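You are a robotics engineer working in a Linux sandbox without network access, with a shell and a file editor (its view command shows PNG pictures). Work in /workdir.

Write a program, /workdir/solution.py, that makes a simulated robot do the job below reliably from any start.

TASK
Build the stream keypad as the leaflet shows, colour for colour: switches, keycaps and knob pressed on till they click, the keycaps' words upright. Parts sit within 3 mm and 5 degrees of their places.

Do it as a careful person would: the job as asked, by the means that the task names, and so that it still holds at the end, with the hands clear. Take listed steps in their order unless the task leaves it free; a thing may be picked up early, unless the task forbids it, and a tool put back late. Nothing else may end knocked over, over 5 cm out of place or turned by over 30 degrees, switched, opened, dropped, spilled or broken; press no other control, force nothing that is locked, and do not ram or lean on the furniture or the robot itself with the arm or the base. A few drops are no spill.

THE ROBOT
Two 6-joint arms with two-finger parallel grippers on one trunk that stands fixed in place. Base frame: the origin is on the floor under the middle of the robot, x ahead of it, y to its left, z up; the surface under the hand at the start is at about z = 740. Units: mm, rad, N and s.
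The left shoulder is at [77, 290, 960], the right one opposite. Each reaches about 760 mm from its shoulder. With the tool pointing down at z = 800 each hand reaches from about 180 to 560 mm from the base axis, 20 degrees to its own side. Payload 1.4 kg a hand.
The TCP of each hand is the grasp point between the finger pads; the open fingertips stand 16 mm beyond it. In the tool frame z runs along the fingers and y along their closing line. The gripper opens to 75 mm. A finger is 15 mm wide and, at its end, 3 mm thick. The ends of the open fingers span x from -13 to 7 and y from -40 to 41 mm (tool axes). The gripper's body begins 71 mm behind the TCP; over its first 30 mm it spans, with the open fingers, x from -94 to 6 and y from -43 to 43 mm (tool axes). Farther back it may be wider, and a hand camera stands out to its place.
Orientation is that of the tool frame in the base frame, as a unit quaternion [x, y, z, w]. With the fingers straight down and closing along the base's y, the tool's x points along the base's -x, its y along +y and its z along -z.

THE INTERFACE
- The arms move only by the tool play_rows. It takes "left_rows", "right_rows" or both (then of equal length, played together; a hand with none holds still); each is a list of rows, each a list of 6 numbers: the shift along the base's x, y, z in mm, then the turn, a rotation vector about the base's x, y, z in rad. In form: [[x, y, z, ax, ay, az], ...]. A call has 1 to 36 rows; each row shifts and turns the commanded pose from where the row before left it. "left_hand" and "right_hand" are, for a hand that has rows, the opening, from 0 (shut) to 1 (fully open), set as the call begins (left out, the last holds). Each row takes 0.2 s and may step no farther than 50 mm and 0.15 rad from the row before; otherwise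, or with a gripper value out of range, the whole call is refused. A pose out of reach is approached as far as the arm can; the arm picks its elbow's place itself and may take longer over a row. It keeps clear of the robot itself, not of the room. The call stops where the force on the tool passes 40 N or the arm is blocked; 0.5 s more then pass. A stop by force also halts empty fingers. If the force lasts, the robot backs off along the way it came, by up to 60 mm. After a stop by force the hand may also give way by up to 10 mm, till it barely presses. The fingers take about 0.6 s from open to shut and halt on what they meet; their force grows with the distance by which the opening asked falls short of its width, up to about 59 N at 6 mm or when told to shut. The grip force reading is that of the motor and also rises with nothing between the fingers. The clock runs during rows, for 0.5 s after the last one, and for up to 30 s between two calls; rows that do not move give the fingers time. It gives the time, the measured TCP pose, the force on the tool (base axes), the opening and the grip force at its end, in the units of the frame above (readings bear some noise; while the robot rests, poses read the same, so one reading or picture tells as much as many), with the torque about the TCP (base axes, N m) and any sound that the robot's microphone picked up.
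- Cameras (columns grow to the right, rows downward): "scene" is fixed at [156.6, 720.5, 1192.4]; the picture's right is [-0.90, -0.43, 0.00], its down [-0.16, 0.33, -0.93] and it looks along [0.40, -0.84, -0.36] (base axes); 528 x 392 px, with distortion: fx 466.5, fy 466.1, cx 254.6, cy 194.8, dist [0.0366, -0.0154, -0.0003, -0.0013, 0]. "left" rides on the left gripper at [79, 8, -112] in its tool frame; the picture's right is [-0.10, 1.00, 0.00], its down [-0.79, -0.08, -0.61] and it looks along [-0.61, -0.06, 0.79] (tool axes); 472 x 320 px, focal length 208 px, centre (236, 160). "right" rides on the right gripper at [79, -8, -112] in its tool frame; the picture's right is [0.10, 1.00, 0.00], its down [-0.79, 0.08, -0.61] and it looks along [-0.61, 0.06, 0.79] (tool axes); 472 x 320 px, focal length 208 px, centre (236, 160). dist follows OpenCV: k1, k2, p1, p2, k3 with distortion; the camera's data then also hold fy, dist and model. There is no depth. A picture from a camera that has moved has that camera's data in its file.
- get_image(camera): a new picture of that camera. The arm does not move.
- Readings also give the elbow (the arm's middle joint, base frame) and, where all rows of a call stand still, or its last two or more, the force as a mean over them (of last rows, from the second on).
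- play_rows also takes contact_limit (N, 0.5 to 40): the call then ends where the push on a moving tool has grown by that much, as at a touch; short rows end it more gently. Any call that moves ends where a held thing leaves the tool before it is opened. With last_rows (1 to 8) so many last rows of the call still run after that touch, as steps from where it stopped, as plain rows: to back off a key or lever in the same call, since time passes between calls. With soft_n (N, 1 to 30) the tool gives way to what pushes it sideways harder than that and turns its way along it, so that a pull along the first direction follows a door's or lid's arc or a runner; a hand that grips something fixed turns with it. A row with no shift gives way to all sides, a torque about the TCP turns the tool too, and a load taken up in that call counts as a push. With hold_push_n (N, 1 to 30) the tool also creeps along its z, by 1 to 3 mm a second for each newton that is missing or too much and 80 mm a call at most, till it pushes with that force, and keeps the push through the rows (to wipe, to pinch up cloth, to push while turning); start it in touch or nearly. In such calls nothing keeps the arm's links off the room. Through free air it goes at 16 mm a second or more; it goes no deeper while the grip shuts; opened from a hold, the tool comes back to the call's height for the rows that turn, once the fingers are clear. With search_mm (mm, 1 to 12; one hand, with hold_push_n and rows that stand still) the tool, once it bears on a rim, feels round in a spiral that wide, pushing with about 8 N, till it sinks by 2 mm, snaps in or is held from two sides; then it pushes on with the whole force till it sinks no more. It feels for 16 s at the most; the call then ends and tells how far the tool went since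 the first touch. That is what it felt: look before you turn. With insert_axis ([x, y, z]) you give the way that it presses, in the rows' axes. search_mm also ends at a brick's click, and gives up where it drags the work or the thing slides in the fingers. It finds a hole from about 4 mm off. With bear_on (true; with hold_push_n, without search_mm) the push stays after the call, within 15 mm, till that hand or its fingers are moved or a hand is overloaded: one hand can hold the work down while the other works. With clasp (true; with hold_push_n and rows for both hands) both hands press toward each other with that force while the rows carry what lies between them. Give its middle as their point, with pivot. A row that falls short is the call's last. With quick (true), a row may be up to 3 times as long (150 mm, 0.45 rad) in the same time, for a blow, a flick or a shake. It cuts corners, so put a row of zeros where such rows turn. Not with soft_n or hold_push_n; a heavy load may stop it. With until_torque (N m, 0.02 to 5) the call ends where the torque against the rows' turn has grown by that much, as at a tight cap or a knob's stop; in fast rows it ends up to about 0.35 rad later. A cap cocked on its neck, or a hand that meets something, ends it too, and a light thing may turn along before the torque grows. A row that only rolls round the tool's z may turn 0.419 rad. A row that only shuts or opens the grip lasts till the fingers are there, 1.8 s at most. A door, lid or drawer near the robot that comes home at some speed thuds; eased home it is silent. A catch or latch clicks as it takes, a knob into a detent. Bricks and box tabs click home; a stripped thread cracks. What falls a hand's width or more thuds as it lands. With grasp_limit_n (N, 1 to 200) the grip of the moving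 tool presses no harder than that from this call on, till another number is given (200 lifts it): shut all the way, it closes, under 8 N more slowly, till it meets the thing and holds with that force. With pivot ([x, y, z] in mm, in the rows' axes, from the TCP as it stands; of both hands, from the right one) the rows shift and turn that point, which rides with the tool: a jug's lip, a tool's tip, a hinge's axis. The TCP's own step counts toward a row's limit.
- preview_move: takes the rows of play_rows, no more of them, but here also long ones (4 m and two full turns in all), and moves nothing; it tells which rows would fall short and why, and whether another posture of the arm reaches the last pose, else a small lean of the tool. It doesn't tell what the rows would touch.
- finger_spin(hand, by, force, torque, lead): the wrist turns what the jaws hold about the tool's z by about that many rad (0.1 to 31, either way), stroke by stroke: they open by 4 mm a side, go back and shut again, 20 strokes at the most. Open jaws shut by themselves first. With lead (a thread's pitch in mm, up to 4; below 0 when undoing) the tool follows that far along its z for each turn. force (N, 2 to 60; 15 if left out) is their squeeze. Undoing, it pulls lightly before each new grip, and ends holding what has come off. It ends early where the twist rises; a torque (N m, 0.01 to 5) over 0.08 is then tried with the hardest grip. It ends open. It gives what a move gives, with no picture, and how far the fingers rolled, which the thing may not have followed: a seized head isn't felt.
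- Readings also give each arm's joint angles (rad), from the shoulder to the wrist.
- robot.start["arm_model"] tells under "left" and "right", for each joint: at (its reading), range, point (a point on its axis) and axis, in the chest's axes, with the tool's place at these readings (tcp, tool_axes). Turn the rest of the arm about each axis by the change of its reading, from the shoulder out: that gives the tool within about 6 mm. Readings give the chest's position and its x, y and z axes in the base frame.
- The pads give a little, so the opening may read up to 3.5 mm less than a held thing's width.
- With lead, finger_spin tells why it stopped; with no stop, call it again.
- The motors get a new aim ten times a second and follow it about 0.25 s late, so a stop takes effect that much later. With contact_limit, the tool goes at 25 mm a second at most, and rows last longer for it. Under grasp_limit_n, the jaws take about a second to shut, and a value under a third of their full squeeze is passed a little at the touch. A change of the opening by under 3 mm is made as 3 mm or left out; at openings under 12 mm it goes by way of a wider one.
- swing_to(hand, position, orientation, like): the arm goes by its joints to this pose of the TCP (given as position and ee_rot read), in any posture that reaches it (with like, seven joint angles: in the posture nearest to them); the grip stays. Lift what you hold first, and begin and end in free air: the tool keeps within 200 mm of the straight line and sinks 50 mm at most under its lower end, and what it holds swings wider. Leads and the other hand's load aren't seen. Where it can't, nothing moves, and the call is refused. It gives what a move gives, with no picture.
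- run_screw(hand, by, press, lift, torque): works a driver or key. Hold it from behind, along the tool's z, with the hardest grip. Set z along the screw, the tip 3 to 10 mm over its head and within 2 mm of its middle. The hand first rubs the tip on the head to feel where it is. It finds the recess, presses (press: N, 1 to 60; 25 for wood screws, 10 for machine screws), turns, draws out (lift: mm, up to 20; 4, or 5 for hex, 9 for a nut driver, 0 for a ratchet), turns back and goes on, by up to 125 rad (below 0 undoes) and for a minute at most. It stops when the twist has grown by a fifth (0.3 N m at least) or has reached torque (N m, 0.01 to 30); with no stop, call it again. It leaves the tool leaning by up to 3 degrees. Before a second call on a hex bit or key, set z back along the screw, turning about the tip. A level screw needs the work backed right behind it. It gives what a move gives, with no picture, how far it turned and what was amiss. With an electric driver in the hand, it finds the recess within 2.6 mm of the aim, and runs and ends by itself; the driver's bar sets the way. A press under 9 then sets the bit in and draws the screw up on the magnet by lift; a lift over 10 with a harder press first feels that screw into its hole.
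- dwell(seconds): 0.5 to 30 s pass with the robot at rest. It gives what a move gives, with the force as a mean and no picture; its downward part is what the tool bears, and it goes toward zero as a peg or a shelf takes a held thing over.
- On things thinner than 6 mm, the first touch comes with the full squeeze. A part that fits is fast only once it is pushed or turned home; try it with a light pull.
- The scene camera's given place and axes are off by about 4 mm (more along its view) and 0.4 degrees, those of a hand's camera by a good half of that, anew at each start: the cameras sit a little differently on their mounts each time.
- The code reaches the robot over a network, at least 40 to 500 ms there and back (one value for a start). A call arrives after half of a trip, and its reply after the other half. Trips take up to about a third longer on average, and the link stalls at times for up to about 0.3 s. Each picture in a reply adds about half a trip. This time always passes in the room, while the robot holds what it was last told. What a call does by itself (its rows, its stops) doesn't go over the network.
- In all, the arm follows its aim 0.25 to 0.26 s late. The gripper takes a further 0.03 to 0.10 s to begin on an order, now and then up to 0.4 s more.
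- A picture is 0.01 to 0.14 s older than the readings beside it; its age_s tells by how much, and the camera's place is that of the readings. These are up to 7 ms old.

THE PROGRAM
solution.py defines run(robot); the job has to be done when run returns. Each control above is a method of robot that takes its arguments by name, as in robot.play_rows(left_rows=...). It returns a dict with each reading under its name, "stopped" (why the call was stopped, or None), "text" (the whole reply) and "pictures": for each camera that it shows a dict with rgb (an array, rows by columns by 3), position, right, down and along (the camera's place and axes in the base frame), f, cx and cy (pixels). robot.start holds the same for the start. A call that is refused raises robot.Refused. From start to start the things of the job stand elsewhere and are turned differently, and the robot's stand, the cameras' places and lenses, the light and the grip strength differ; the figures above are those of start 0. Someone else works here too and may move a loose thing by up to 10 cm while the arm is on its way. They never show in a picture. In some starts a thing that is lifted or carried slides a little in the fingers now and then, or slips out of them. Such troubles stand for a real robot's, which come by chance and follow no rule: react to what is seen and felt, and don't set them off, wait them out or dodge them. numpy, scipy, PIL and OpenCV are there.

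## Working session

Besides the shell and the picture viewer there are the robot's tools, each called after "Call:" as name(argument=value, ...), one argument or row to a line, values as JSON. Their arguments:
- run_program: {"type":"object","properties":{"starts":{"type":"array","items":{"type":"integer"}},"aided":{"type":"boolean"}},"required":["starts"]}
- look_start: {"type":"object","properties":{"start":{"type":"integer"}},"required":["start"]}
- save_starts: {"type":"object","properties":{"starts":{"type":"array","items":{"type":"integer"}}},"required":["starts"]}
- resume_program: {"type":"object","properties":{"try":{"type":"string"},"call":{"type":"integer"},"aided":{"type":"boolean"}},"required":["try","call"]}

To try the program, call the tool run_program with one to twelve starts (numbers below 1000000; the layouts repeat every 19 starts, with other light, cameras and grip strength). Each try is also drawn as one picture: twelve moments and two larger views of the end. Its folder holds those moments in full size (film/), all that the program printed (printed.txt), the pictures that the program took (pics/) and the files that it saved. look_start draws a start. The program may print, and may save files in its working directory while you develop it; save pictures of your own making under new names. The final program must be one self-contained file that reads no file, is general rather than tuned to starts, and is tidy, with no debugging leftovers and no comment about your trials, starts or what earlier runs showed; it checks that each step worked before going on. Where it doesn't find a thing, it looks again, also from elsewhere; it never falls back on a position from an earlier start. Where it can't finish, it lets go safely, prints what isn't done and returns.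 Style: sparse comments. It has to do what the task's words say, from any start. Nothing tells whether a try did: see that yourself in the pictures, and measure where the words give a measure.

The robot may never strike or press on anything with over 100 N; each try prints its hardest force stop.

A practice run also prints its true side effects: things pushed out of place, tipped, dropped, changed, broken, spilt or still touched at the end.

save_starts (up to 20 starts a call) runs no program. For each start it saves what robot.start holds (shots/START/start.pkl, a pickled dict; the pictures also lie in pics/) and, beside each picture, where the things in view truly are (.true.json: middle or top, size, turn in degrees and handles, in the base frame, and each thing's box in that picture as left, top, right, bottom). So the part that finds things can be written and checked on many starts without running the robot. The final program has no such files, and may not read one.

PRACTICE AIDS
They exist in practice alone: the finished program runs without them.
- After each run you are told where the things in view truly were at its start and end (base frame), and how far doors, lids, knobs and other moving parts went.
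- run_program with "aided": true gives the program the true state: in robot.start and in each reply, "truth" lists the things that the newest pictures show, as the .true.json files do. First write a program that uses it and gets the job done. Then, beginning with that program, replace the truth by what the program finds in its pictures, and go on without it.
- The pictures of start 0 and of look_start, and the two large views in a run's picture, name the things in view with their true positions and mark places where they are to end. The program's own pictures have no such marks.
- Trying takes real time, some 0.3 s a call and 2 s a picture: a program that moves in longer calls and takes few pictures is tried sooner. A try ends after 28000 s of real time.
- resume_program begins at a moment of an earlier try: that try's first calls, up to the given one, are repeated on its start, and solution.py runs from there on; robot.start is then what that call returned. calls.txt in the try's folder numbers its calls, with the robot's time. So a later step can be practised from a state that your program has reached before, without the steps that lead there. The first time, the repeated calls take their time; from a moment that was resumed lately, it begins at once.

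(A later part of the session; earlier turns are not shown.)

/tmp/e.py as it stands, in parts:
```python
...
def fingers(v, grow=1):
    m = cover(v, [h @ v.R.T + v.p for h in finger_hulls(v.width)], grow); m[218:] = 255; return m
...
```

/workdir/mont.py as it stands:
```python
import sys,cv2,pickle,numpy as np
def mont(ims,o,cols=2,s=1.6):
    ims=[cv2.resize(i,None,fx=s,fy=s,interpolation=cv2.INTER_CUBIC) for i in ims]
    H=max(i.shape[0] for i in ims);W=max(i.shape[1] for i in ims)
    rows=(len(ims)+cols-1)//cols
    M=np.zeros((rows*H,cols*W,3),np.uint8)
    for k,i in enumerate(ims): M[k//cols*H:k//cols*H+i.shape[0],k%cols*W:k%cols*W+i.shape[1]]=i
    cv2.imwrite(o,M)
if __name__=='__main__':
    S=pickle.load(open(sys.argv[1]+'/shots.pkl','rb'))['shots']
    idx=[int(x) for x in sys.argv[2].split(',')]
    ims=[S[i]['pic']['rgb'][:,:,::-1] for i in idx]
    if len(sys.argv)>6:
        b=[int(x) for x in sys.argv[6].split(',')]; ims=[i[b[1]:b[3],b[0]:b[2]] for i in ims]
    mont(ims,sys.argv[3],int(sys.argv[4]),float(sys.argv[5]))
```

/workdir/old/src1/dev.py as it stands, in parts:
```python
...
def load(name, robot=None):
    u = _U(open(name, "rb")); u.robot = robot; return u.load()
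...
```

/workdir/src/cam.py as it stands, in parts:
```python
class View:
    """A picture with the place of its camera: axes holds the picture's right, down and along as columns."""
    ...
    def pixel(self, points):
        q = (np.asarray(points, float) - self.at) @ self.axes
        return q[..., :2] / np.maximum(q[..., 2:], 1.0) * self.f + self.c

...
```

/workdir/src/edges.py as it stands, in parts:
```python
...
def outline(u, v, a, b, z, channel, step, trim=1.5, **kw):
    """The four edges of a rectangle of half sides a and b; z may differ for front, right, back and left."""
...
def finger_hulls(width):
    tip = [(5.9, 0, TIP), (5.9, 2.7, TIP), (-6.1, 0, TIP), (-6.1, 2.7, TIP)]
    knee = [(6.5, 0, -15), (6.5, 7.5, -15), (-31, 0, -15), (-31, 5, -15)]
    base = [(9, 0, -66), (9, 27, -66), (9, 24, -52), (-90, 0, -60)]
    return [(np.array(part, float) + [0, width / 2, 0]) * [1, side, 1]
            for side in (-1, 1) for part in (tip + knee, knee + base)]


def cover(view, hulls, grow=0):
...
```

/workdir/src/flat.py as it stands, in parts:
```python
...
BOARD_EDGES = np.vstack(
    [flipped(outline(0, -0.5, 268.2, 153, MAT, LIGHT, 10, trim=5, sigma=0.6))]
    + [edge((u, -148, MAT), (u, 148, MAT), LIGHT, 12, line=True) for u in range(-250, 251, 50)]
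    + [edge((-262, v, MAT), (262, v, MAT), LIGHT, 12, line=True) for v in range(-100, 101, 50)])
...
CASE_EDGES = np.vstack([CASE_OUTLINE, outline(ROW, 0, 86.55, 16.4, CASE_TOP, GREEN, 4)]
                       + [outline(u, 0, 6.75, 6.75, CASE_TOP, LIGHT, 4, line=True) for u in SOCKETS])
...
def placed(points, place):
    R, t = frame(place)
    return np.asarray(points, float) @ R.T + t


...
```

```bash
cd /workdir && cat >> lib2.py <<'E'
def metas(run):
    d=glob.glob(f'/workdir/runs/{run}*')[0]; M=pickle.load(open(d+'/log.pkl','rb'))['metas']
    fs=[f for f in sorted(glob.glob(d+'/pics/*.png'),key=lambda f:int(f.split('/')[-1].split('_')[0])) if not f.split('/')[-1].startswith('000')]
    L=pickle.load(open(d+'/log.pkl','rb'))['log']; txt=open(d+'/out.txt').read(); n0=int(txt.split('RESUME ')[1].split()[0]) if 'RESUME ' in txt else 0
    ns=[i for i,(n,_,_) in enumerate(L,n0+1) if n=='get_image']; fs=fs[len(fs)-len(ns):]; F=dict(zip(ns,fs))
    for m in M: m['file']=F[m['n']]
    return {m['n']:m for m in M}
def view_of(m):
    v=View.__new__(View); v.rgb=cv2.imread(m['file'])[:,:,::-1].copy(); v.image=v.rgb.astype(np.float32); v.size=np.array([472,320])
    for k in ('at','axes','f','c','p','R','width'): setattr(v,k,m[k])
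    v.fingers=cover(v,[h@v.R.T+v.p for h in finger_hulls(v.width)],1); v.fingers[218:]=255; v.gripper=cv2.dilate(v.fingers,np.ones((7,7),np.uint8)); v.meta=m
    return v
def drawn(m,s=1.6,rows=230):
    v=view_of(m); im=cv2.resize(v.rgb[:rows,:,::-1],None,fx=s,fy=s,interpolation=cv2.INTER_CUBIC); P=m['places']
    E=[placed(BOARD_EDGES[:,:3],P['board'])]+([placed(CASE_EDGES[:,:3],P['case'])] if 'case' in P else [])
    if m['plate'][0]=='loose': E.append(placed(outline(0,0,86,14,m['plate'][1]+5,0,4)[:,:3],P['plate']))
    E=np.vstack(E); E=E[(E-v.at)@v.axes[:,2]>20]
    for p in v.pixel(E): cv2.circle(im,tuple(int(x) for x in np.round(((p.clip(-99,999)+.5)*s-.5)*8)),7,(255,0,255),-1,cv2.LINE_AA,3)
    cv2.putText(im,str(m['n']),(4,18),0,.6,(0,255,255),2); return im
E
cat > ov.py <<'E'
from lib2 import *
M=metas(sys.argv[1]); ns=[int(x) for x in sys.argv[2].split(',')]; s=float(sys.argv[3]) if len(sys.argv)>3 else 1.6
for n in ns: print(n,M[n]['tally'],M[n]['p'],M[n]['places'])
mont([(drawn(M[n],s) if len(sys.argv)<5 else cv2.resize(view_of(M[n]).rgb[:230,:,::-1],None,fx=s,fy=s,interpolation=cv2.INTER_CUBIC)) for n in ns],'v/a.png',int(3.4/s),1)
E
python3 - <<'E'
from lib2 import *
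L=pickle.load(open('runs/039_start4/log.pkl','rb'))['log']; print([(i+1,r['heard']) for i,(n,k,r) in enumerate(L) if 'heard' in r])
M=metas('039_start12'); print([(n,m['tally']) for n,m in M.items()][:13])
E
python3 ov.py 039_start12 3,34,38,44
```

```text
[(124, 'snap'), (130, 'pop'), (132, 'snap'), (218, 'snap'), (516, 'snap'), (550, 'snap'), (591, 'snap'), (626, 'snap, snap'), (685, 'snap'), (752, 'snap'), (808, 'snap'), (850, 'snap'), (883, 'snap')]
[(4, {'board': (410, 112), 'case': (194, 30), 'plate': (77, 12)}), (6, {'board': (76, 39), 'case': (0, 0), 'plate': (0, 0)}), (8, {'board': (199, 29), 'case': (77, 7), 'plate': (0, 0)}), (10, {'board': (83, 14), 'case': (207, 69), 'plate': (55, 14)}), (12, {'board': (0, 0), 'case': (0, 0), 'plate': (0, 0)}), (15, {'board': (414, 231), 'case': (144, 133), 'plate': (52, 52)}), (17, {'board': (74, 42), 'case': (0, 0), 'plate': (0, 0)}), (19, {'board': (213, 128), 'case': (36, 33), 'plate': (0, 0)}), (21, {'board': (243, 122), 'case': (91, 65), 'plate': (8, 8)}), (23, {'board': (0, 0), 'case': (0, 0), 'plate': (0, 0)}), (34, {'board': (194, 18), 'case': (236, 58), 'plate': (65, 0)}), (36, {'board': (195, 28), 'case': (223, 56), 'plate': (49, 0)}), (38, {'board': (198, 25), 'case': (220, 57), 'plate': (47, 0)})]Traceback (most recent call last):
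  File "/workdir/ov.py", line 3, in <module>
    for n in ns: print(n,M[n]['tally'],M[n]['p'],M[n]['places'])
                         ~^^^
KeyError: 3
```

View /workdir/v/a.png

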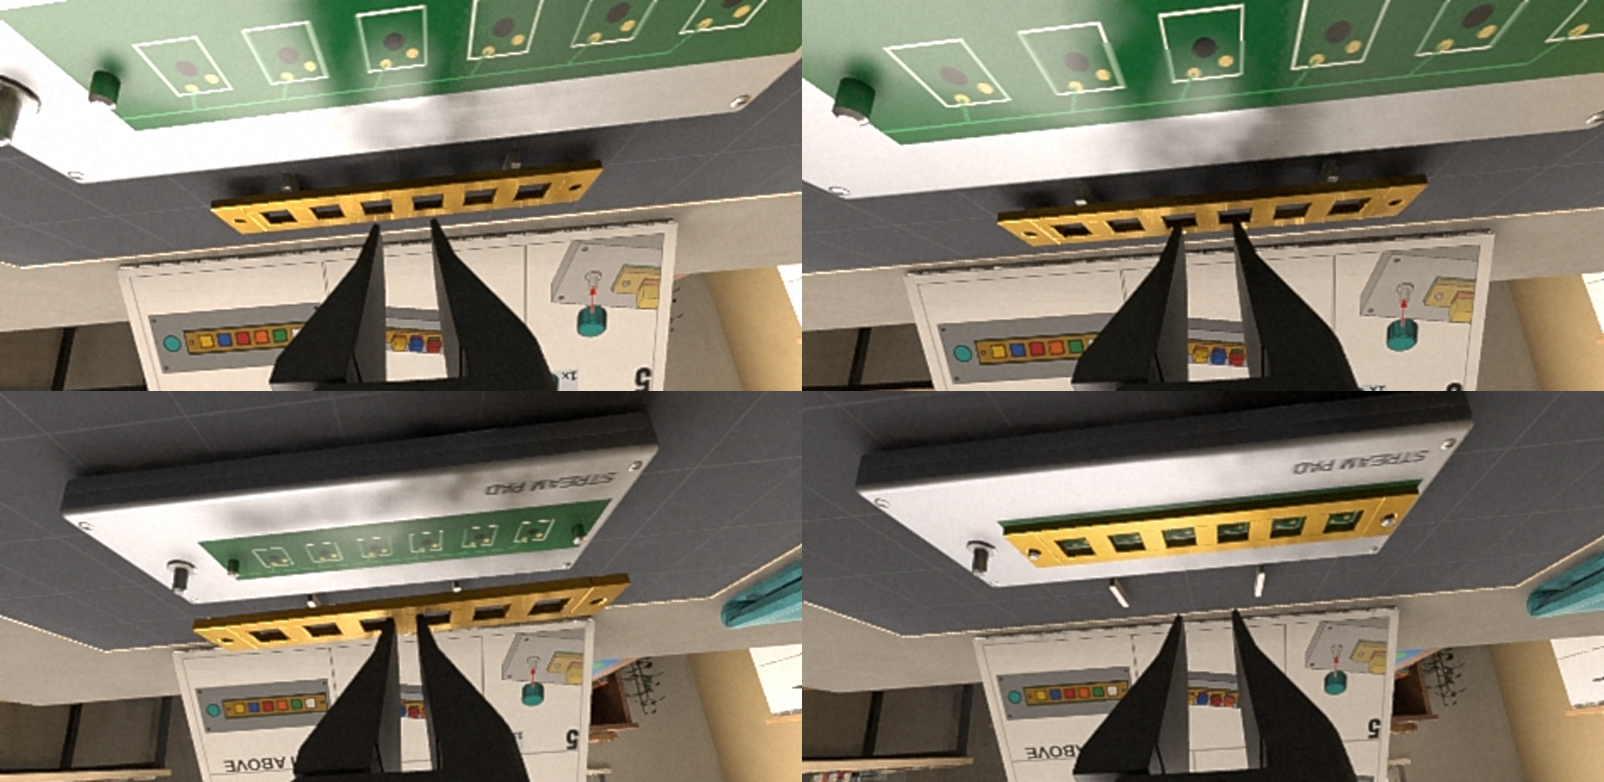

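```bash
cd /workdir && cat order.txt build.sh && wc -l src/*.py && cat src/kin.py src/cam.py src/edges.py
```

```text
kin cam edges arm flat solid bench plan scout0 job dev
#!/bin/bash
cd /workdir; cat $(for f in $(cat order.txt); do echo src/$f.py; done) $1 > solution.py; python3 -m py_compile solution.py
  258 src/arm.py
  188 src/bench.py
   26 src/cam.py
   85 src/dev.py
  125 src/edges.py
  122 src/flat.py
  307 src/job.py
   82 src/kin.py
  166 src/plan.py
   45 src/scout0.py
  128 src/solid.py
 1532 total
from functools import lru_cache
from itertools import product

import numpy as np
import cv2
from scipy.ndimage import gaussian_filter1d, maximum_filter1d
from scipy.optimize import least_squares
from scipy.spatial.transform import Rotation

UP = np.array([0, 0, 1.0])
DEG = np.pi / 180


def rot(v):
    return cv2.Rodrigues(np.asarray(v, float))[0]


def rotvec(R):
    axis = np.array([R[2, 1] - R[1, 2], R[0, 2] - R[2, 0], R[1, 0] - R[0, 1]]) / 2
    sine, cosine = np.linalg.norm(axis), (np.trace(R) - 1) / 2
    return axis * np.arctan2(sine, cosine) / (sine + 1e-12) if cosine > -0.9 else Rotation.from_matrix(R).as_rotvec()


def wrap(angle):
    return (angle + np.pi) % (2 * np.pi) - np.pi


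def heading(v):
    return np.arctan2(v[1], v[0])


def unit(v):
    return v / (np.linalg.norm(v) + 1e-12)


def tool_axes(yaw, lean=0.0):
    """Fingers down, camera toward the robot; then leaning away from the camera and turned about z."""
    return rot([0, 0, yaw]) @ rot([0, -lean, 0]) @ np.diag([-1.0, 1.0, -1.0])


class Kinematics:
    def __init__(self, model, chest):
        use = [i for i, r in enumerate(model["range"]) if r[1] > r[0]]
        self.use = use
        self.at = np.array(model["at"])[use]
        self.lo, self.hi = np.array(model["range"])[use].T
        self.point = np.array(model["point"])[use] + chest
        self.axis = np.array(model["axis"])[use]
        self.axis /= np.linalg.norm(self.axis, axis=1)[:, None]
        self.tcp = np.array(model["tcp"]) + chest
        u, _, vt = np.linalg.svd(np.array(model["tool_axes"]).T)
        self.axes = u @ vt

    def forward(self, q):
        R, t = np.eye(3), np.zeros(3)
        points, axes = [], []
        for p, a, d in zip(self.point, self.axis, q - self.at):
            points.append(R @ p + t)
            axes.append(R @ a)
            S = rot(a * d)
            t = t + R @ (p - S @ p)
            R = R @ S
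        tcp = R @ self.tcp + t
        axes = np.array(axes)
        J = np.vstack([np.cross(axes, tcp - np.array(points)).T, axes.T])
        return tcp, R @ self.axes, J

    def inverse(self, p, R, q=None):
        q = self.at.copy() if q is None else np.array(q, float)
        w = np.array([1, 1, 1, 200, 200, 200.0])
        misses = [np.inf] * 4
        for _ in range(60):
            p0, R0, J = self.forward(q)
            e = np.r_[p - p0, rotvec(R @ R0.T)] * w
            misses.append(np.linalg.norm(e))
            if misses[-1] < 0.05 or misses[-1] > 0.97 * misses[-5]:
                break
            J = J * w[:, None]
            dq = np.linalg.solve(J.T @ J + 20 * np.eye(6), J.T @ e)
            dq *= min(1, 0.4 / np.abs(dq).max())
            q = np.clip(q + dq, self.lo, self.hi)
        return q, misses[-1]


class View:
    """A picture with the place of its camera: axes holds the picture's right, down and along as columns."""

    def __init__(self, pic):
        self.rgb = np.ascontiguousarray(pic["rgb"])
        self.size = np.array(self.rgb.shape[1::-1])
        self.image = self.rgb.astype(np.float32)
        self.f = np.array([pic["f"], pic.get("fy", pic["f"])], float)
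        self.c = np.array([pic["cx"], pic["cy"]], float) - 0.5
        self.at = np.array(pic["position"], float)
        u, _, vt = np.linalg.svd(np.array([pic["right"], pic["down"], pic["along"]], float).T)
        self.axes = u @ vt

    def pixel(self, points):
        q = (np.asarray(points, float) - self.at) @ self.axes
        return q[..., :2] / np.maximum(q[..., 2:], 1.0) * self.f + self.c

    def ray(self, pixels):
        xy = (np.asarray(pixels, float) - self.c) / self.f
        return np.concatenate([xy, np.ones_like(xy[..., :1])], -1) @ self.axes.T

    def on_level(self, pixels, z):
        d = self.ray(pixels)
        return self.at + d * ((z - self.at[2]) / np.minimum(d[..., 2:], -1e-3))


LIGHT, GREEN, BRASS = range(3)
MIXES = np.array([[1 / 3, 1 / 3, 1 / 3], [-0.5, 1, -0.5], [0.7, 0.3, -1]], np.float32)
TIP = 14.1


def sample(image, pixels):
    shape = pixels.shape[:-1]
    flat = np.ascontiguousarray(pixels.reshape(shape[0], -1, 2), np.float32)
    out = cv2.remap(image, flat, None, cv2.INTER_LINEAR, borderMode=cv2.BORDER_REPLICATE)
    return out.reshape(shape + image.shape[2:])


def edge(a, b, channel, step, line=False, sigma=0.35):
    """Samples on a level edge, with the higher value on its left seen from above; a line is a thin bright stripe.
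    Columns: point, direction, channel, line, sigma in pixels."""
    a, b = np.array(a, float), np.array(b, float)
    length = np.linalg.norm(b - a)
    n = max(1, int(length / step))
    t = (np.arange(n)[:, None] + 0.5) / n
    return np.c_[a + t * (b - a), np.tile(np.r_[(b - a) / length, channel, line, sigma], (n, 1))]


def outline(u, v, a, b, z, channel, step, trim=1.5, **kw):
    """The four edges of a rectangle of half sides a and b; z may differ for front, right, back and left."""
    c = np.array([(u - a, v - b), (u + a, v - b), (u + a, v + b), (u - a, v + b)], float)
    out = []
    for i, h in enumerate(np.broadcast_to(z, 4)):
        p, q = c[i], c[(i + 1) % 4]
        d = (q - p) / np.linalg.norm(q - p) * trim
        out.append(edge([*(p + d), h], [*(q - d), h], channel, step, **kw))
    return np.vstack(out)


def flipped(edges):
    return edges * [1, 1, 1, -1, -1, -1, 1, 1, 1]


def moved(edges, R, t):
    return np.c_[edges[:, :3] @ R.T + t, edges[:, 3:6] @ R.T, edges[:, 6:]]


def find_edges(view, edges, reach, hidden):
    """Seeks each sample across its edge. Gives the pixel found, the normal and a weight (0 where none is found)."""
    at = view.pixel(edges[:, :3])
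    along = view.pixel(edges[:, :3] + edges[:, 3:6]) - at
    along /= np.linalg.norm(along, axis=1, keepdims=True) + 1e-9
    normal = np.c_[-along[:, 1], along[:, 0]]
    half = int(np.ceil(2 * reach)) + 6
    s = np.arange(-half, half + 1) / 2
    grid = at[:, None] + s[None, :, None] * normal[:, None]
    rgb = sum(sample(view.image, grid + k * along[:, None]) for k in (-2, -1, 0, 1, 2)) / 5
    value = np.einsum("nsc,nc->ns", rgb, MIXES[edges[:, 6].astype(int)])
    step = gaussian_filter1d(value, 1.5, axis=1, order=1, mode="nearest") * -4.5
    stripe = gaussian_filter1d(value, 2.0, axis=1, order=2, mode="nearest") * -16
    reply = np.where(edges[:, 7:8] > 0, stripe, step)
    blocked = sample(hidden, grid) > 0
    blocked |= (grid < 2).any(-1) | (grid > view.size - 3).any(-1)
    blocked = maximum_filter1d(blocked.view(np.uint8), 7, axis=1) > 0
    peak = (reply > np.roll(reply, 1, 1)) & (reply >= np.roll(reply, -1, 1)) & (np.abs(s) <= reach) & ~blocked
    score = np.where(peak, reply * np.exp(-0.5 * (s / reach) ** 2), -1)
    k = np.clip(score.argmax(1), 1, 2 * half - 1)
    i = np.arange(len(k))
    a, b, c = reply[i, k - 1], reply[i, k], reply[i, k + 1]
    offset = s[k] + 0.25 * (c - a) / np.maximum(2 * b - a - c, 1e-6)
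    seen = ~blocked[:, half] & ((edges[:, :3] - view.at) @ view.axes[:, 2] > 25)
    found = seen & (score[i, k] > 0) & (b > np.where(edges[:, 7] > 0, 2.0, 5.0))
    weight = found / (edges[:, 8] ** 2 + (2.0 / np.maximum(b, 1)) ** 2)
    return at + np.where(found, offset, 0)[:, None] * normal, normal, weight, seen


def pixel_rate(view, points, normal):
    """How the pixel moves along the normal as the point moves."""
    q = (points - view.at) @ view.axes
    z = np.maximum(q[:, 2], 1.0)
    g = normal * view.f / z[:, None]
    return np.c_[g, -(g * q[:, :2]).sum(1) / z] @ view.axes.T


def finger_edges(width):
    corners = np.array([(6.5, 7.45, -15), (5.9, 2.7, TIP), (5.9, 0, TIP), (-6.1, 0, TIP), (-31, 0.8, -15)])
    out = []
    for side in (-1, 1):
        c = (corners + [0, width / 2, 0]) * [1, side, 1]
        for i, step in enumerate((3.5, 2, 2.9, 6)):
            out.append(edge(*c[i:i + 2][::-side], LIGHT, step))
    return np.vstack(out)


def finger_hulls(width):
    tip = [(5.9, 0, TIP), (5.9, 2.7, TIP), (-6.1, 0, TIP), (-6.1, 2.7, TIP)]
    knee = [(6.5, 0, -15), (6.5, 7.5, -15), (-31, 0, -15), (-31, 5, -15)]
    base = [(9, 0, -66), (9, 27, -66), (9, 24, -52), (-90, 0, -60)]
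    return [(np.array(part, float) + [0, width / 2, 0]) * [1, side, 1]
            for side in (-1, 1) for part in (tip + knee, knee + base)]


def cover(view, hulls, grow=0):
    mask = np.zeros(view.size[::-1], np.uint8)
    for points in hulls:
        if ((points - view.at) @ view.axes[:, 2]).min() > 5:
            hull = cv2.convexHull(np.round(np.clip(view.pixel(points), -2000, 2000) * 8).astype(np.int32))
            cv2.fillConvexPoly(mask, hull, 255, shift=3)
    return cv2.dilate(mask, np.ones((2 * grow + 1,) * 2, np.uint8))


def box(u, v, a, b, low, high):
    return np.array([(u + i * a, v + j * b, z) for i in (-1, 1) for j in (-1, 1) for z in (low, high)], float)


@lru_cache(None)
def gripper_points(opening):
    """Points over the fingers, the body and the camera, in the tool's axes."""
    points = [*product((63, 79, 95), range(-24, 25, 12), (-130, -114, -98)), *box(-44, 0, 50, 45, -100, -71)]
    for z in (TIP + 1, 12, 9, 6, 2, -3, -9, -15, -27, -40, -55):
        back, front, thick = (np.interp(z, (-66, -15, TIP), v) for v in ((-90, -31, -6.1), (9, 6.5, 5.9), (27, 7.5, 2.7)))
        points += product(np.linspace(back, front, 5 if z > 0 else 8), np.outer((-1, 1), (opening / 2, opening / 2 + thick)).flat, [z])
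    return np.array(points)


def stand_gap(p, R):
    """How far the camera and the gripper's body are from the robot's stand."""
    centres = np.array([(79, 0, -112), (-44, 0, -85)]) @ R.T + p
    return (np.linalg.norm(np.maximum(centres[:, ::2] - (161, 835), 0), axis=1) - (36, 92)).min()
```

```bash
cd /workdir && cat src/arm.py src/flat.py
```

```text
class Belief:
    """One Gaussian over the arms' errors and the places of the flat things."""

    def __init__(self):
        self.slot, self.mean, self.cov = {}, np.zeros(0), np.zeros((0, 0))

    def reset(self, name, mean, sigma):
        if name not in self.slot:
            n, k = len(self.mean), len(sigma)
            self.slot[name] = slice(n, n + k)
            self.mean, self.cov = np.pad(self.mean, (0, k)), np.pad(self.cov, (0, k))
        self.fade(name, 0, sigma)
        self.mean[self.slot[name]] = mean

    def fade(self, name, keep, sigma):
        s, scale = self.slot[name], np.ones(len(self.mean))
        scale[s] = keep
        self.mean *= scale
        self.cov *= np.outer(scale, scale)
        self.cov[s, s] += np.diag(np.square(sigma))

    def __getitem__(self, name):
        return self.mean[self.slot[name]]


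class Trouble(Exception):
    """A step did not work."""


class Hold:
    """How a thing with these points sits in a hand, in the tool's axes."""

    def __init__(self, tool, p, R, points):
        self.p, self.R = (p - tool[0]) @ tool[1], tool[1].T @ R
        self.points = points @ self.R.T + self.p

    def thing(self, p, R):
        return p + R @ self.p, R @ self.R

    def tool(self, p, R):
        return p - R @ self.R.T @ self.p, R @ self.R.T


class Arm:
    """One arm. Its errors are six joint offsets, a tool shift, the sag of four joints and the slack of three."""
    ERRORS = np.r_[0.02, 0.02, 0.03, 0.04, 0.04, 0.07, [1.5] * 3, 0.01, 0.02, 0.01, 0.02, [0.001] * 3]
    SLACK, LOOSE = np.array([0.003, 0.0015, 0.0012]), [0, 4, 5]
    PLAY = np.array([0.002, 0.003, 0.004, 0.004, 0.004, 0.005])
    FRICTION, LOADED = np.array([7, 1, 0, 6.4, 9, 12]) / 1e3, np.array([0, 57, 45, 200, 0, 0]) / 1e6
    STIFFNESS = np.array([80, 80, 80, 10, 10, 10]) * 1e3

    def __init__(self, name, robot, belief):
        self.name, self.robot, self.belief = name, robot, belief
        self.side = 1 if name == "left" else -1
        start = robot.start
        self.kin = Kinematics(start["arm_model"][name], np.array(start["chest position"]))
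        belief.reset(name, np.r_[np.zeros(13), self.SLACK], self.ERRORS)
        belief.reset(name + " play", 0, self.PLAY)
        self.q, self.hold, self.heard, self.parked = self.kin.at.copy(), None, "", False
        self.take(start)
        self.aim, self.lead, self.bias, self.strain = self.q.copy(), np.zeros(6), np.zeros(6), np.zeros(3)
        view = View(start["pictures"][name])
        p, R = self.sent = self.kin.forward(self.q)[:2]
        self.mount_at, self.mount_axes = R.T @ (view.at - p), R.T @ view.axes

    def take(self, reply):
        """Keeps the readings; the tool's position refines the coarser joint angles."""
        q = np.array(reply[self.name + "_joint angles"])[self.kin.use]
        p, _, J = self.kin.forward(q)
        J = J[:3]
        miss = np.array(reply[self.name + "_position"]) - p
        q = q + J.T @ np.linalg.solve(J @ J.T + np.eye(3) * (0.06 / 0.0004) ** 2, miss)
        keep = np.exp(-np.abs(q - self.q).sum() / 0.6)
        self.belief.fade(self.name + " play", keep, self.PLAY * np.sqrt(1 - keep ** 2))
        self.q, self.reply = q, reply
        self.heard += reply.get("heard") or ""
        self.width = reply[self.name + "_gripper_width"]
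        self.force = np.array(reply.get(self.name + "_mean force", reply[self.name + "_force"]))

    def levers(self, q):
        """The arm of the gripper's weight about each joint."""
        _, R, J = self.kin.forward(q)
        return -(J[:3].T + np.cross(J[3:].T, R @ [-44, 0, -130]))[:, 2]

    def model(self, q, strain):
        """The true pose at these readings, its Jacobian, and its rate with the arm's errors."""
        e, slack = self.belief[self.name], -np.tanh(strain / 0.004)
        lever = self.levers(q)[1:5] / 300
        q = q + e[:6] + np.r_[0, e[9:13] * lever, 0] + self.belief[self.name + " play"]
        q[self.LOOSE] += e[13:] * slack
        p, R, J = self.kin.forward(q)
        rate = np.c_[J, np.r_[R, np.zeros((3, 3))], J[:, 1:5] * lever, J[:, self.LOOSE] * slack]
        return p + R @ e[6:9], R, J, rate

    def pose(self):
        return self.model(self.q, self.strain)[:2]

    def joints(self, p, R, near=None, strain=np.zeros(3)):
        """The readings at which the tool truly has this pose."""
        q = self.q if near is None else near
        for _ in range(3):
            p1, R1, _ = self.kin.forward(q)
            p2, R2 = self.model(q, strain)[:2]
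            q, miss = self.kin.inverse(p + p1 - p2, R1 @ R2.T @ R, q)
        if miss > 0.5:
            raise Trouble("the %s arm does not reach %s" % (self.name, np.round(p)))
        return q

    def bearing(self, p):
        return heading(p - self.kin.point[0])

    def radius(self, p):
        return np.linalg.norm((p - self.kin.point[0])[:2])

    def seed(self, p):
        return np.r_[-self.bearing(p), 1.2, 1.5, 0.8, np.pi / 2, 0]

    def effort(self, p, R):
        """How awkward this pose is: it grows near the joints' ends and with a straight elbow."""
        try:
            q = self.joints(p, R, self.seed(p))
        except Trouble:
            return np.inf
        spare = np.minimum(q - self.kin.lo, self.kin.hi - q)
        if spare.min() < 0.04 or stand_gap(p, R) < 8:
            return np.inf
        return 4 * np.maximum(0.25 - spare, 0).sum() + 3 * max(0.75 - spare[2], 0) ** 2 + 0.15 * abs(q[4] - np.pi / 2)

    def rows(self, aims):
        """Turns joint aims into rows of the tool; what rounding leaves over goes into the next row."""
        rows, band = [], self.FRICTION[self.LOOSE] + self.SLACK
        p0, R0 = self.sent
        for q in aims:
            p, R, _ = self.kin.forward(q)
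            for left in range(int(max(np.linalg.norm(p - p0) / 49, np.linalg.norm(rotvec(R @ R0.T)) / 0.145)) + 1, 0, -1):
                shift, turn = np.round((p - p0) / left, 1), np.round(rotvec(R @ R0.T) / left, 3)
                rows.append([*shift.tolist(), *turn.tolist()])
                p0, R0 = p0 + shift, rot(turn) @ R0
            self.strain = np.clip(self.strain + (q - self.aim)[self.LOOSE], -band, band)
            self.aim = q
        self.sent = p0, R0
        return rows

    def answer(self, reply):
        """Takes the reply to a move, and tells whether the move ran through."""
        self.take(reply)
        self.parked = False
        if reply["stopped"]:
            dbg("STOP", self.name, reply["stopped"], self.force)
            self.aim, self.lead, self.sent = self.q.copy(), np.zeros(6), self.kin.forward(self.q)[:2]
        if self.hold and (self.width < self.hold.width - 4 or "left the tool" in (reply["stopped"] or "")):
            self.hold = None
            raise Trouble("something slipped out of the %s hand" % self.name)
        return not reply["stopped"]

    def play(self, aims, opening=None, **options):
        rows = self.rows(aims)
        if opening is not None:
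            options[self.name + "_hand"] = float(np.clip(opening / 75, 0, 1))
        return all(self.answer(self.robot.play_rows(**{self.name + "_rows": rows[i:i + 36]}, **options))
                   for i in range(0, len(rows), 36))

    def line(self, *poses, step=40):
        """Joint readings along straight lines through these poses."""
        (p0, R0), path = self.pose(), [self.q]
        for p, R in poses:
            w = rotvec(R @ R0.T)
            n = int(max(np.linalg.norm(p - p0) / step, np.linalg.norm(w) / (step * 0.0033))) + 1
            for t in np.arange(1, n + 1) / n:
                path.append(self.joints(p0 + t * (p - p0), rot(t * w) @ R0, path[-1]))
            p0, R0 = np.array(p, float), R
        return path

    def aims(self, path):
        """Each joint's aim leads by its friction; the last step is eased."""
        path, aims = list(path), []
        path[-1:] = [path[-1] + (path[-2] - path[-1]) * k for k in (0.3, 0.08, 0)]
        for a, b in zip(path, path[1:]):
            self.lead = np.clip(self.lead + (b - a) / 0.001, -1, 1)
            aims.append(b + self.lead * (self.FRICTION + self.LOADED * np.abs(self.levers(b))) + self.bias)
        return aims

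    def follow(self, path, **options):
        return self.play(self.aims(path), **options)

    def go(self, p, R, path=None, within=6, **options):
        """Moves through free air, and once more if it ends too far off."""
        for _ in range(4):
            path = path or self.line((p, R))
            if not self.follow(path, **options):
                raise Trouble("the %s arm was stopped on its way" % self.name)
            if np.linalg.norm(self.pose()[0] - p) < within:
                return
            path, self.bias = None, np.clip(self.bias + 0.6 * (path[-1] - self.q), -0.03, 0.03)
        raise Trouble("the %s arm does not get to %s" % (self.name, np.round(p)))

    def lift(self, rise, step=5, **options):
        p, R = self.pose()
        return self.follow(self.line((p + rise * UP, R), step=step), **options)

    def land(self, p, R, rise=16, learn=0.6, **options):
        """Comes down to a pose in the same way each time, so that what it misses by can be taken off next time."""
        strain = -np.ones(3) * 0.008
        q = self.joints(p, R, strain=strain)
        top = self.joints(p + rise * UP, R, q, strain)
        side = np.array([0.01, 0, 0, 0, 0.012, 0.02])
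        down = [q + (top - q) * k for k in (1, 0.7, 0.45, 0.22, 0)]
        done = self.follow([self.q, top, top + side, top + side, top + side / 3] + down, **options)
        if done:
            self.bias = np.clip(self.bias + learn * (q - self.q), -0.03, 0.03)
        return done

    def push(self, force, rest, rows=4, stay=2):
        """Bears down with about this force by aiming the soft joints beyond the aim at which they rest."""
        aim = rest - force * self.model(self.q, self.strain)[2][2] / self.STIFFNESS
        return self.play([self.aim + (aim - self.aim) * k / rows for k in range(1, rows + 1)] + [aim] * stay)

    def grip(self, opening, **options):
        return self.play([self.aim] * 4, opening, **options)

    def look(self):
        reply = self.robot.get_image(camera=self.name)
        view = View(reply["pictures"][self.name])
        self.heard += reply.get("heard") or ""
        self.belief.fade(self.name + " play", 1, self.PLAY / 2)
        view.arm, view.q, view.strain, view.width = self, self.q, self.strain, self.width
        self.place_camera(view)
        view.fingers = cover(view, [h @ view.R.T + view.p for h in finger_hulls(self.width)], 1)
        view.fingers[218:] = 255
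        load = [self.hold.points @ view.R.T + view.p] if self.hold else []
        view.gripper = cv2.dilate(view.fingers | cover(view, load), np.ones((7, 7), np.uint8))
        return view

    def fit_mount(self, views):
        """Finds where the camera sits from the outline of the open fingers."""
        given, blank = self.mount_at.copy(), np.zeros_like(views[0].gripper)
        for reach in (7, 5, 3, 2):
            found = []
            for view in views:
                view.at, view.axes = self.mount_at, self.mount_axes
                edges = finger_edges(view.width)
                found.append((view, edges[:, :3], *find_edges(view, edges, reach, blank)[:3]))

            def misses(at):
                out = [(at - given) / 2.5]
                for view, points, pixels, normal, weight in found:
                    view.at = at
                    out.append(((view.pixel(points) - pixels) * normal).sum(1) * np.sqrt(weight))
                return np.concatenate(out)

            self.mount_at = least_squares(misses, self.mount_at, loss="cauchy", f_scale=reach / 2).x

    def place_camera(self, view):
        view.p, view.R, J, rate = self.model(view.q, view.strain)
        view.at, view.axes = view.p + view.R @ self.mount_at, view.R @ self.mount_axes
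        return np.c_[rate, J]


TABLE, MAT, RIM, CASE_TOP = 740.0, 749.0, 757.0, 769.1
ROW, PITCH, SHAFT = -17.5, 24.0, 88.0
PLATE, HOLE, RAILS = (86.0, 14.0, 5.0), 7.1, 757.0
SOCKETS, PINS = ROW + PITCH * (np.arange(6) - 2.5), (ROW - 78, ROW + 78)

BOARD_EDGES = np.vstack(
    [flipped(outline(0, -0.5, 268.2, 153, MAT, LIGHT, 10, trim=5, sigma=0.6))]
    + [edge((u, -148, MAT), (u, 148, MAT), LIGHT, 12, line=True) for u in range(-250, 251, 50)]
    + [edge((-262, v, MAT), (262, v, MAT), LIGHT, 12, line=True) for v in range(-100, 101, 50)])
CASE_OUTLINE = outline(0, 0, 108.9, 38.9, CASE_TOP, LIGHT, 6, trim=5, sigma=0.8)
CASE_EDGES = np.vstack([CASE_OUTLINE, outline(ROW, 0, 86.55, 16.4, CASE_TOP, GREEN, 4)]
                       + [outline(u, 0, 6.75, 6.75, CASE_TOP, LIGHT, 4, line=True) for u in SOCKETS])


def frame(place):
    return rot([0, 0, place[2]]), np.array([place[0], place[1], 0.0])


def placed(points, place):
    R, t = frame(place)
    return np.asarray(points, float) @ R.T + t


def plate_edges(eye, low, holes):
    """The plate's outline, which is vague where a side shows, and the rims that hide a hole's wall from eye."""
    (a, b, thick), out = PLATE, []
    corners = [(-a, -b), (a, -b), (a, b), (-a, b)]
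    for i, near in enumerate((eye[1] < -b, eye[0] > a, eye[1] > b, eye[0] < -a)):
        z = low + thick * (0.5 if near else 1)
        out.append(edge((*corners[i], z), (*corners[i - 3], z), BRASS, 4, sigma=1.5 if near else 0.35)[1:-1])
    for u in SOCKETS[holes] - ROW:
        rim = flipped(outline(u, 0, HOLE, HOLE, low + thick, BRASS, 3, trim=2.5))
        near = [eye[1] < -HOLE, eye[0] > u + HOLE, eye[1] > HOLE, eye[0] < u - HOLE]
        out.append(rim[np.repeat(near, len(rim) // 4)])
    return np.vstack(out)


def seated_edges(eye):
    """The case with the plate on it, which hides the far edge of the circuit board."""
    side = np.sign(eye[1])
    near = edge((ROW + 84 * side, 16.4 * side, CASE_TOP), (ROW - 84 * side, 16.4 * side, CASE_TOP), GREEN, 4)
    plate = plate_edges(eye - [ROW, 0, 0], CASE_TOP, np.arange(6))
    return np.vstack([CASE_OUTLINE, near, moved(plate, np.eye(3), [ROW, 0, 0])])


def usable(edges, reach):
    """Thin lines are sought only from close by, vague edges only from afar."""
    return edges[((edges[:, 7] == 0) | (reach < 4.5)) & ((edges[:, 8] < 1.2) | (reach > 2.5))]


def seek_rectangle(view, score, z, a, b, band, turns):
    """The best place for a level rectangle of half sides a and b that scores higher than its surround."""
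    cell = 4.0 if a > 150 else 2.0
    x, y = np.meshgrid(np.arange(150, 900, cell), np.arange(-500, 600, cell))
    points = np.stack([x, y, np.full_like(x, z)], -1)
    pixels = view.pixel(points)
    known = (sample(view.gripper, pixels) == 0) & (pixels > 1).all(-1) & (pixels < view.size - 2).all(-1)
    level = sample(score.astype(np.float32), pixels) * known
    n = int((np.hypot(a, b) + band) / cell)
    dx, dy = np.meshgrid(*[np.arange(-n, n + 1) * cell] * 2)
    best = (-np.inf, None)
    for turn in turns:
        c, s = np.cos(turn), np.sin(turn)
        out = np.maximum(np.abs(c * dx + s * dy) - a, np.abs(c * dy - s * dx) - b)
        kernel = np.where(np.abs(out) < band, -np.sign(out), 0).astype(np.float32)
        reply = cv2.filter2D(level, -1, kernel / np.abs(kernel).sum(), borderType=cv2.BORDER_CONSTANT)
        k = np.unravel_index(reply.argmax(), reply.shape)
        if reply[k] > best[0]:
            best = (float(reply[k]), np.array([x[k], y[k], turn]))
    return best


def register(belief, view, things, reaches):
    """Corrects the belief by the edges in one picture. things(view) lists name, edges and mask for each thing.
    Gives, for each, how many samples were in view and how many of them fit."""
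    arm, prior, info = view.arm, belief.mean.copy(), np.linalg.inv(belief.cov)
    own = slice(belief.slot[arm.name].start, belief.slot[arm.name + " play"].stop)
    for reach in reaches:
        arm.place_camera(view)
        found = []
        for name, edges, hidden in things(view):
            edges = usable(edges, reach)
            found.append((name, edges, *find_edges(view, moved(edges, *frame(belief[name])), reach, hidden)))
        loose = max(1.0, reach / 2.5)
        for _ in range(4):
            rate = arm.place_camera(view)
            A, b, tally = info.copy(), info @ (belief.mean - prior), {}
            for name, edges, pixels, normal, weight, seen in found:
                points = placed(edges[:, :3], belief[name])
                miss = ((view.pixel(points) - pixels) * normal).sum(1)
                g = pixel_rate(view, points, normal)
                J = np.zeros((len(g), len(prior)))
                J[:, own] = -np.c_[g, np.cross(points - view.p, g)] @ rate
                J[:, belief.slot[name]] = np.c_[g[:, :2], np.cross(points - frame(belief[name])[1], g)[:, 2]]
                w = 0.25 * weight / loose ** 2 / (1 + (miss / (0.7 * loose)) ** 2) ** 2
                A += J.T @ (J * w[:, None])
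                b += J.T @ (w * miss)
                tally[name] = (int(seen.sum()), int(((np.abs(miss) < 0.8) & (weight > 0)).sum()))
            belief.mean = belief.mean - np.linalg.solve(A, b)
    arm.place_camera(view)
    view.found = found
    return tally, np.linalg.inv(A)


def fit_plate(view, p, R, sigma, hidden, reaches=(6, 4, 3, 2)):
    """The plate's pose in all six ways from one picture, and the share of its edges that fit."""
    x, sigma = np.zeros(6), np.array(sigma, float)
    for reach in reaches:
        S = rot(x[3:]) @ R
        edges = usable(plate_edges((view.at - p - x[:3]) @ S, 0, np.arange(6)), reach)
        pixels, normal, weight, seen = find_edges(view, moved(edges, S, p + x[:3]), reach, hidden)
        loose = max(1.0, reach / 2.5)
        for _ in range(4):
            arms = edges[:, :3] @ (rot(x[3:]) @ R).T
            miss = ((view.pixel(arms + p + x[:3]) - pixels) * normal).sum(1)
            g = pixel_rate(view, arms + p + x[:3], normal)
            J = np.c_[g, np.cross(arms, g)]
            w = 0.25 * weight / loose ** 2 / (1 + (miss / (0.7 * loose)) ** 2) ** 2
            x -= np.linalg.solve(J.T @ (J * w[:, None]) + np.diag(sigma ** -2), J.T @ (w * miss) + x / sigma ** 2)
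    return p + x[:3], rot(x[3:]) @ R, ((np.abs(miss) < 0.8) & (weight > 0)).sum() / max(seen.sum(), 40)
```

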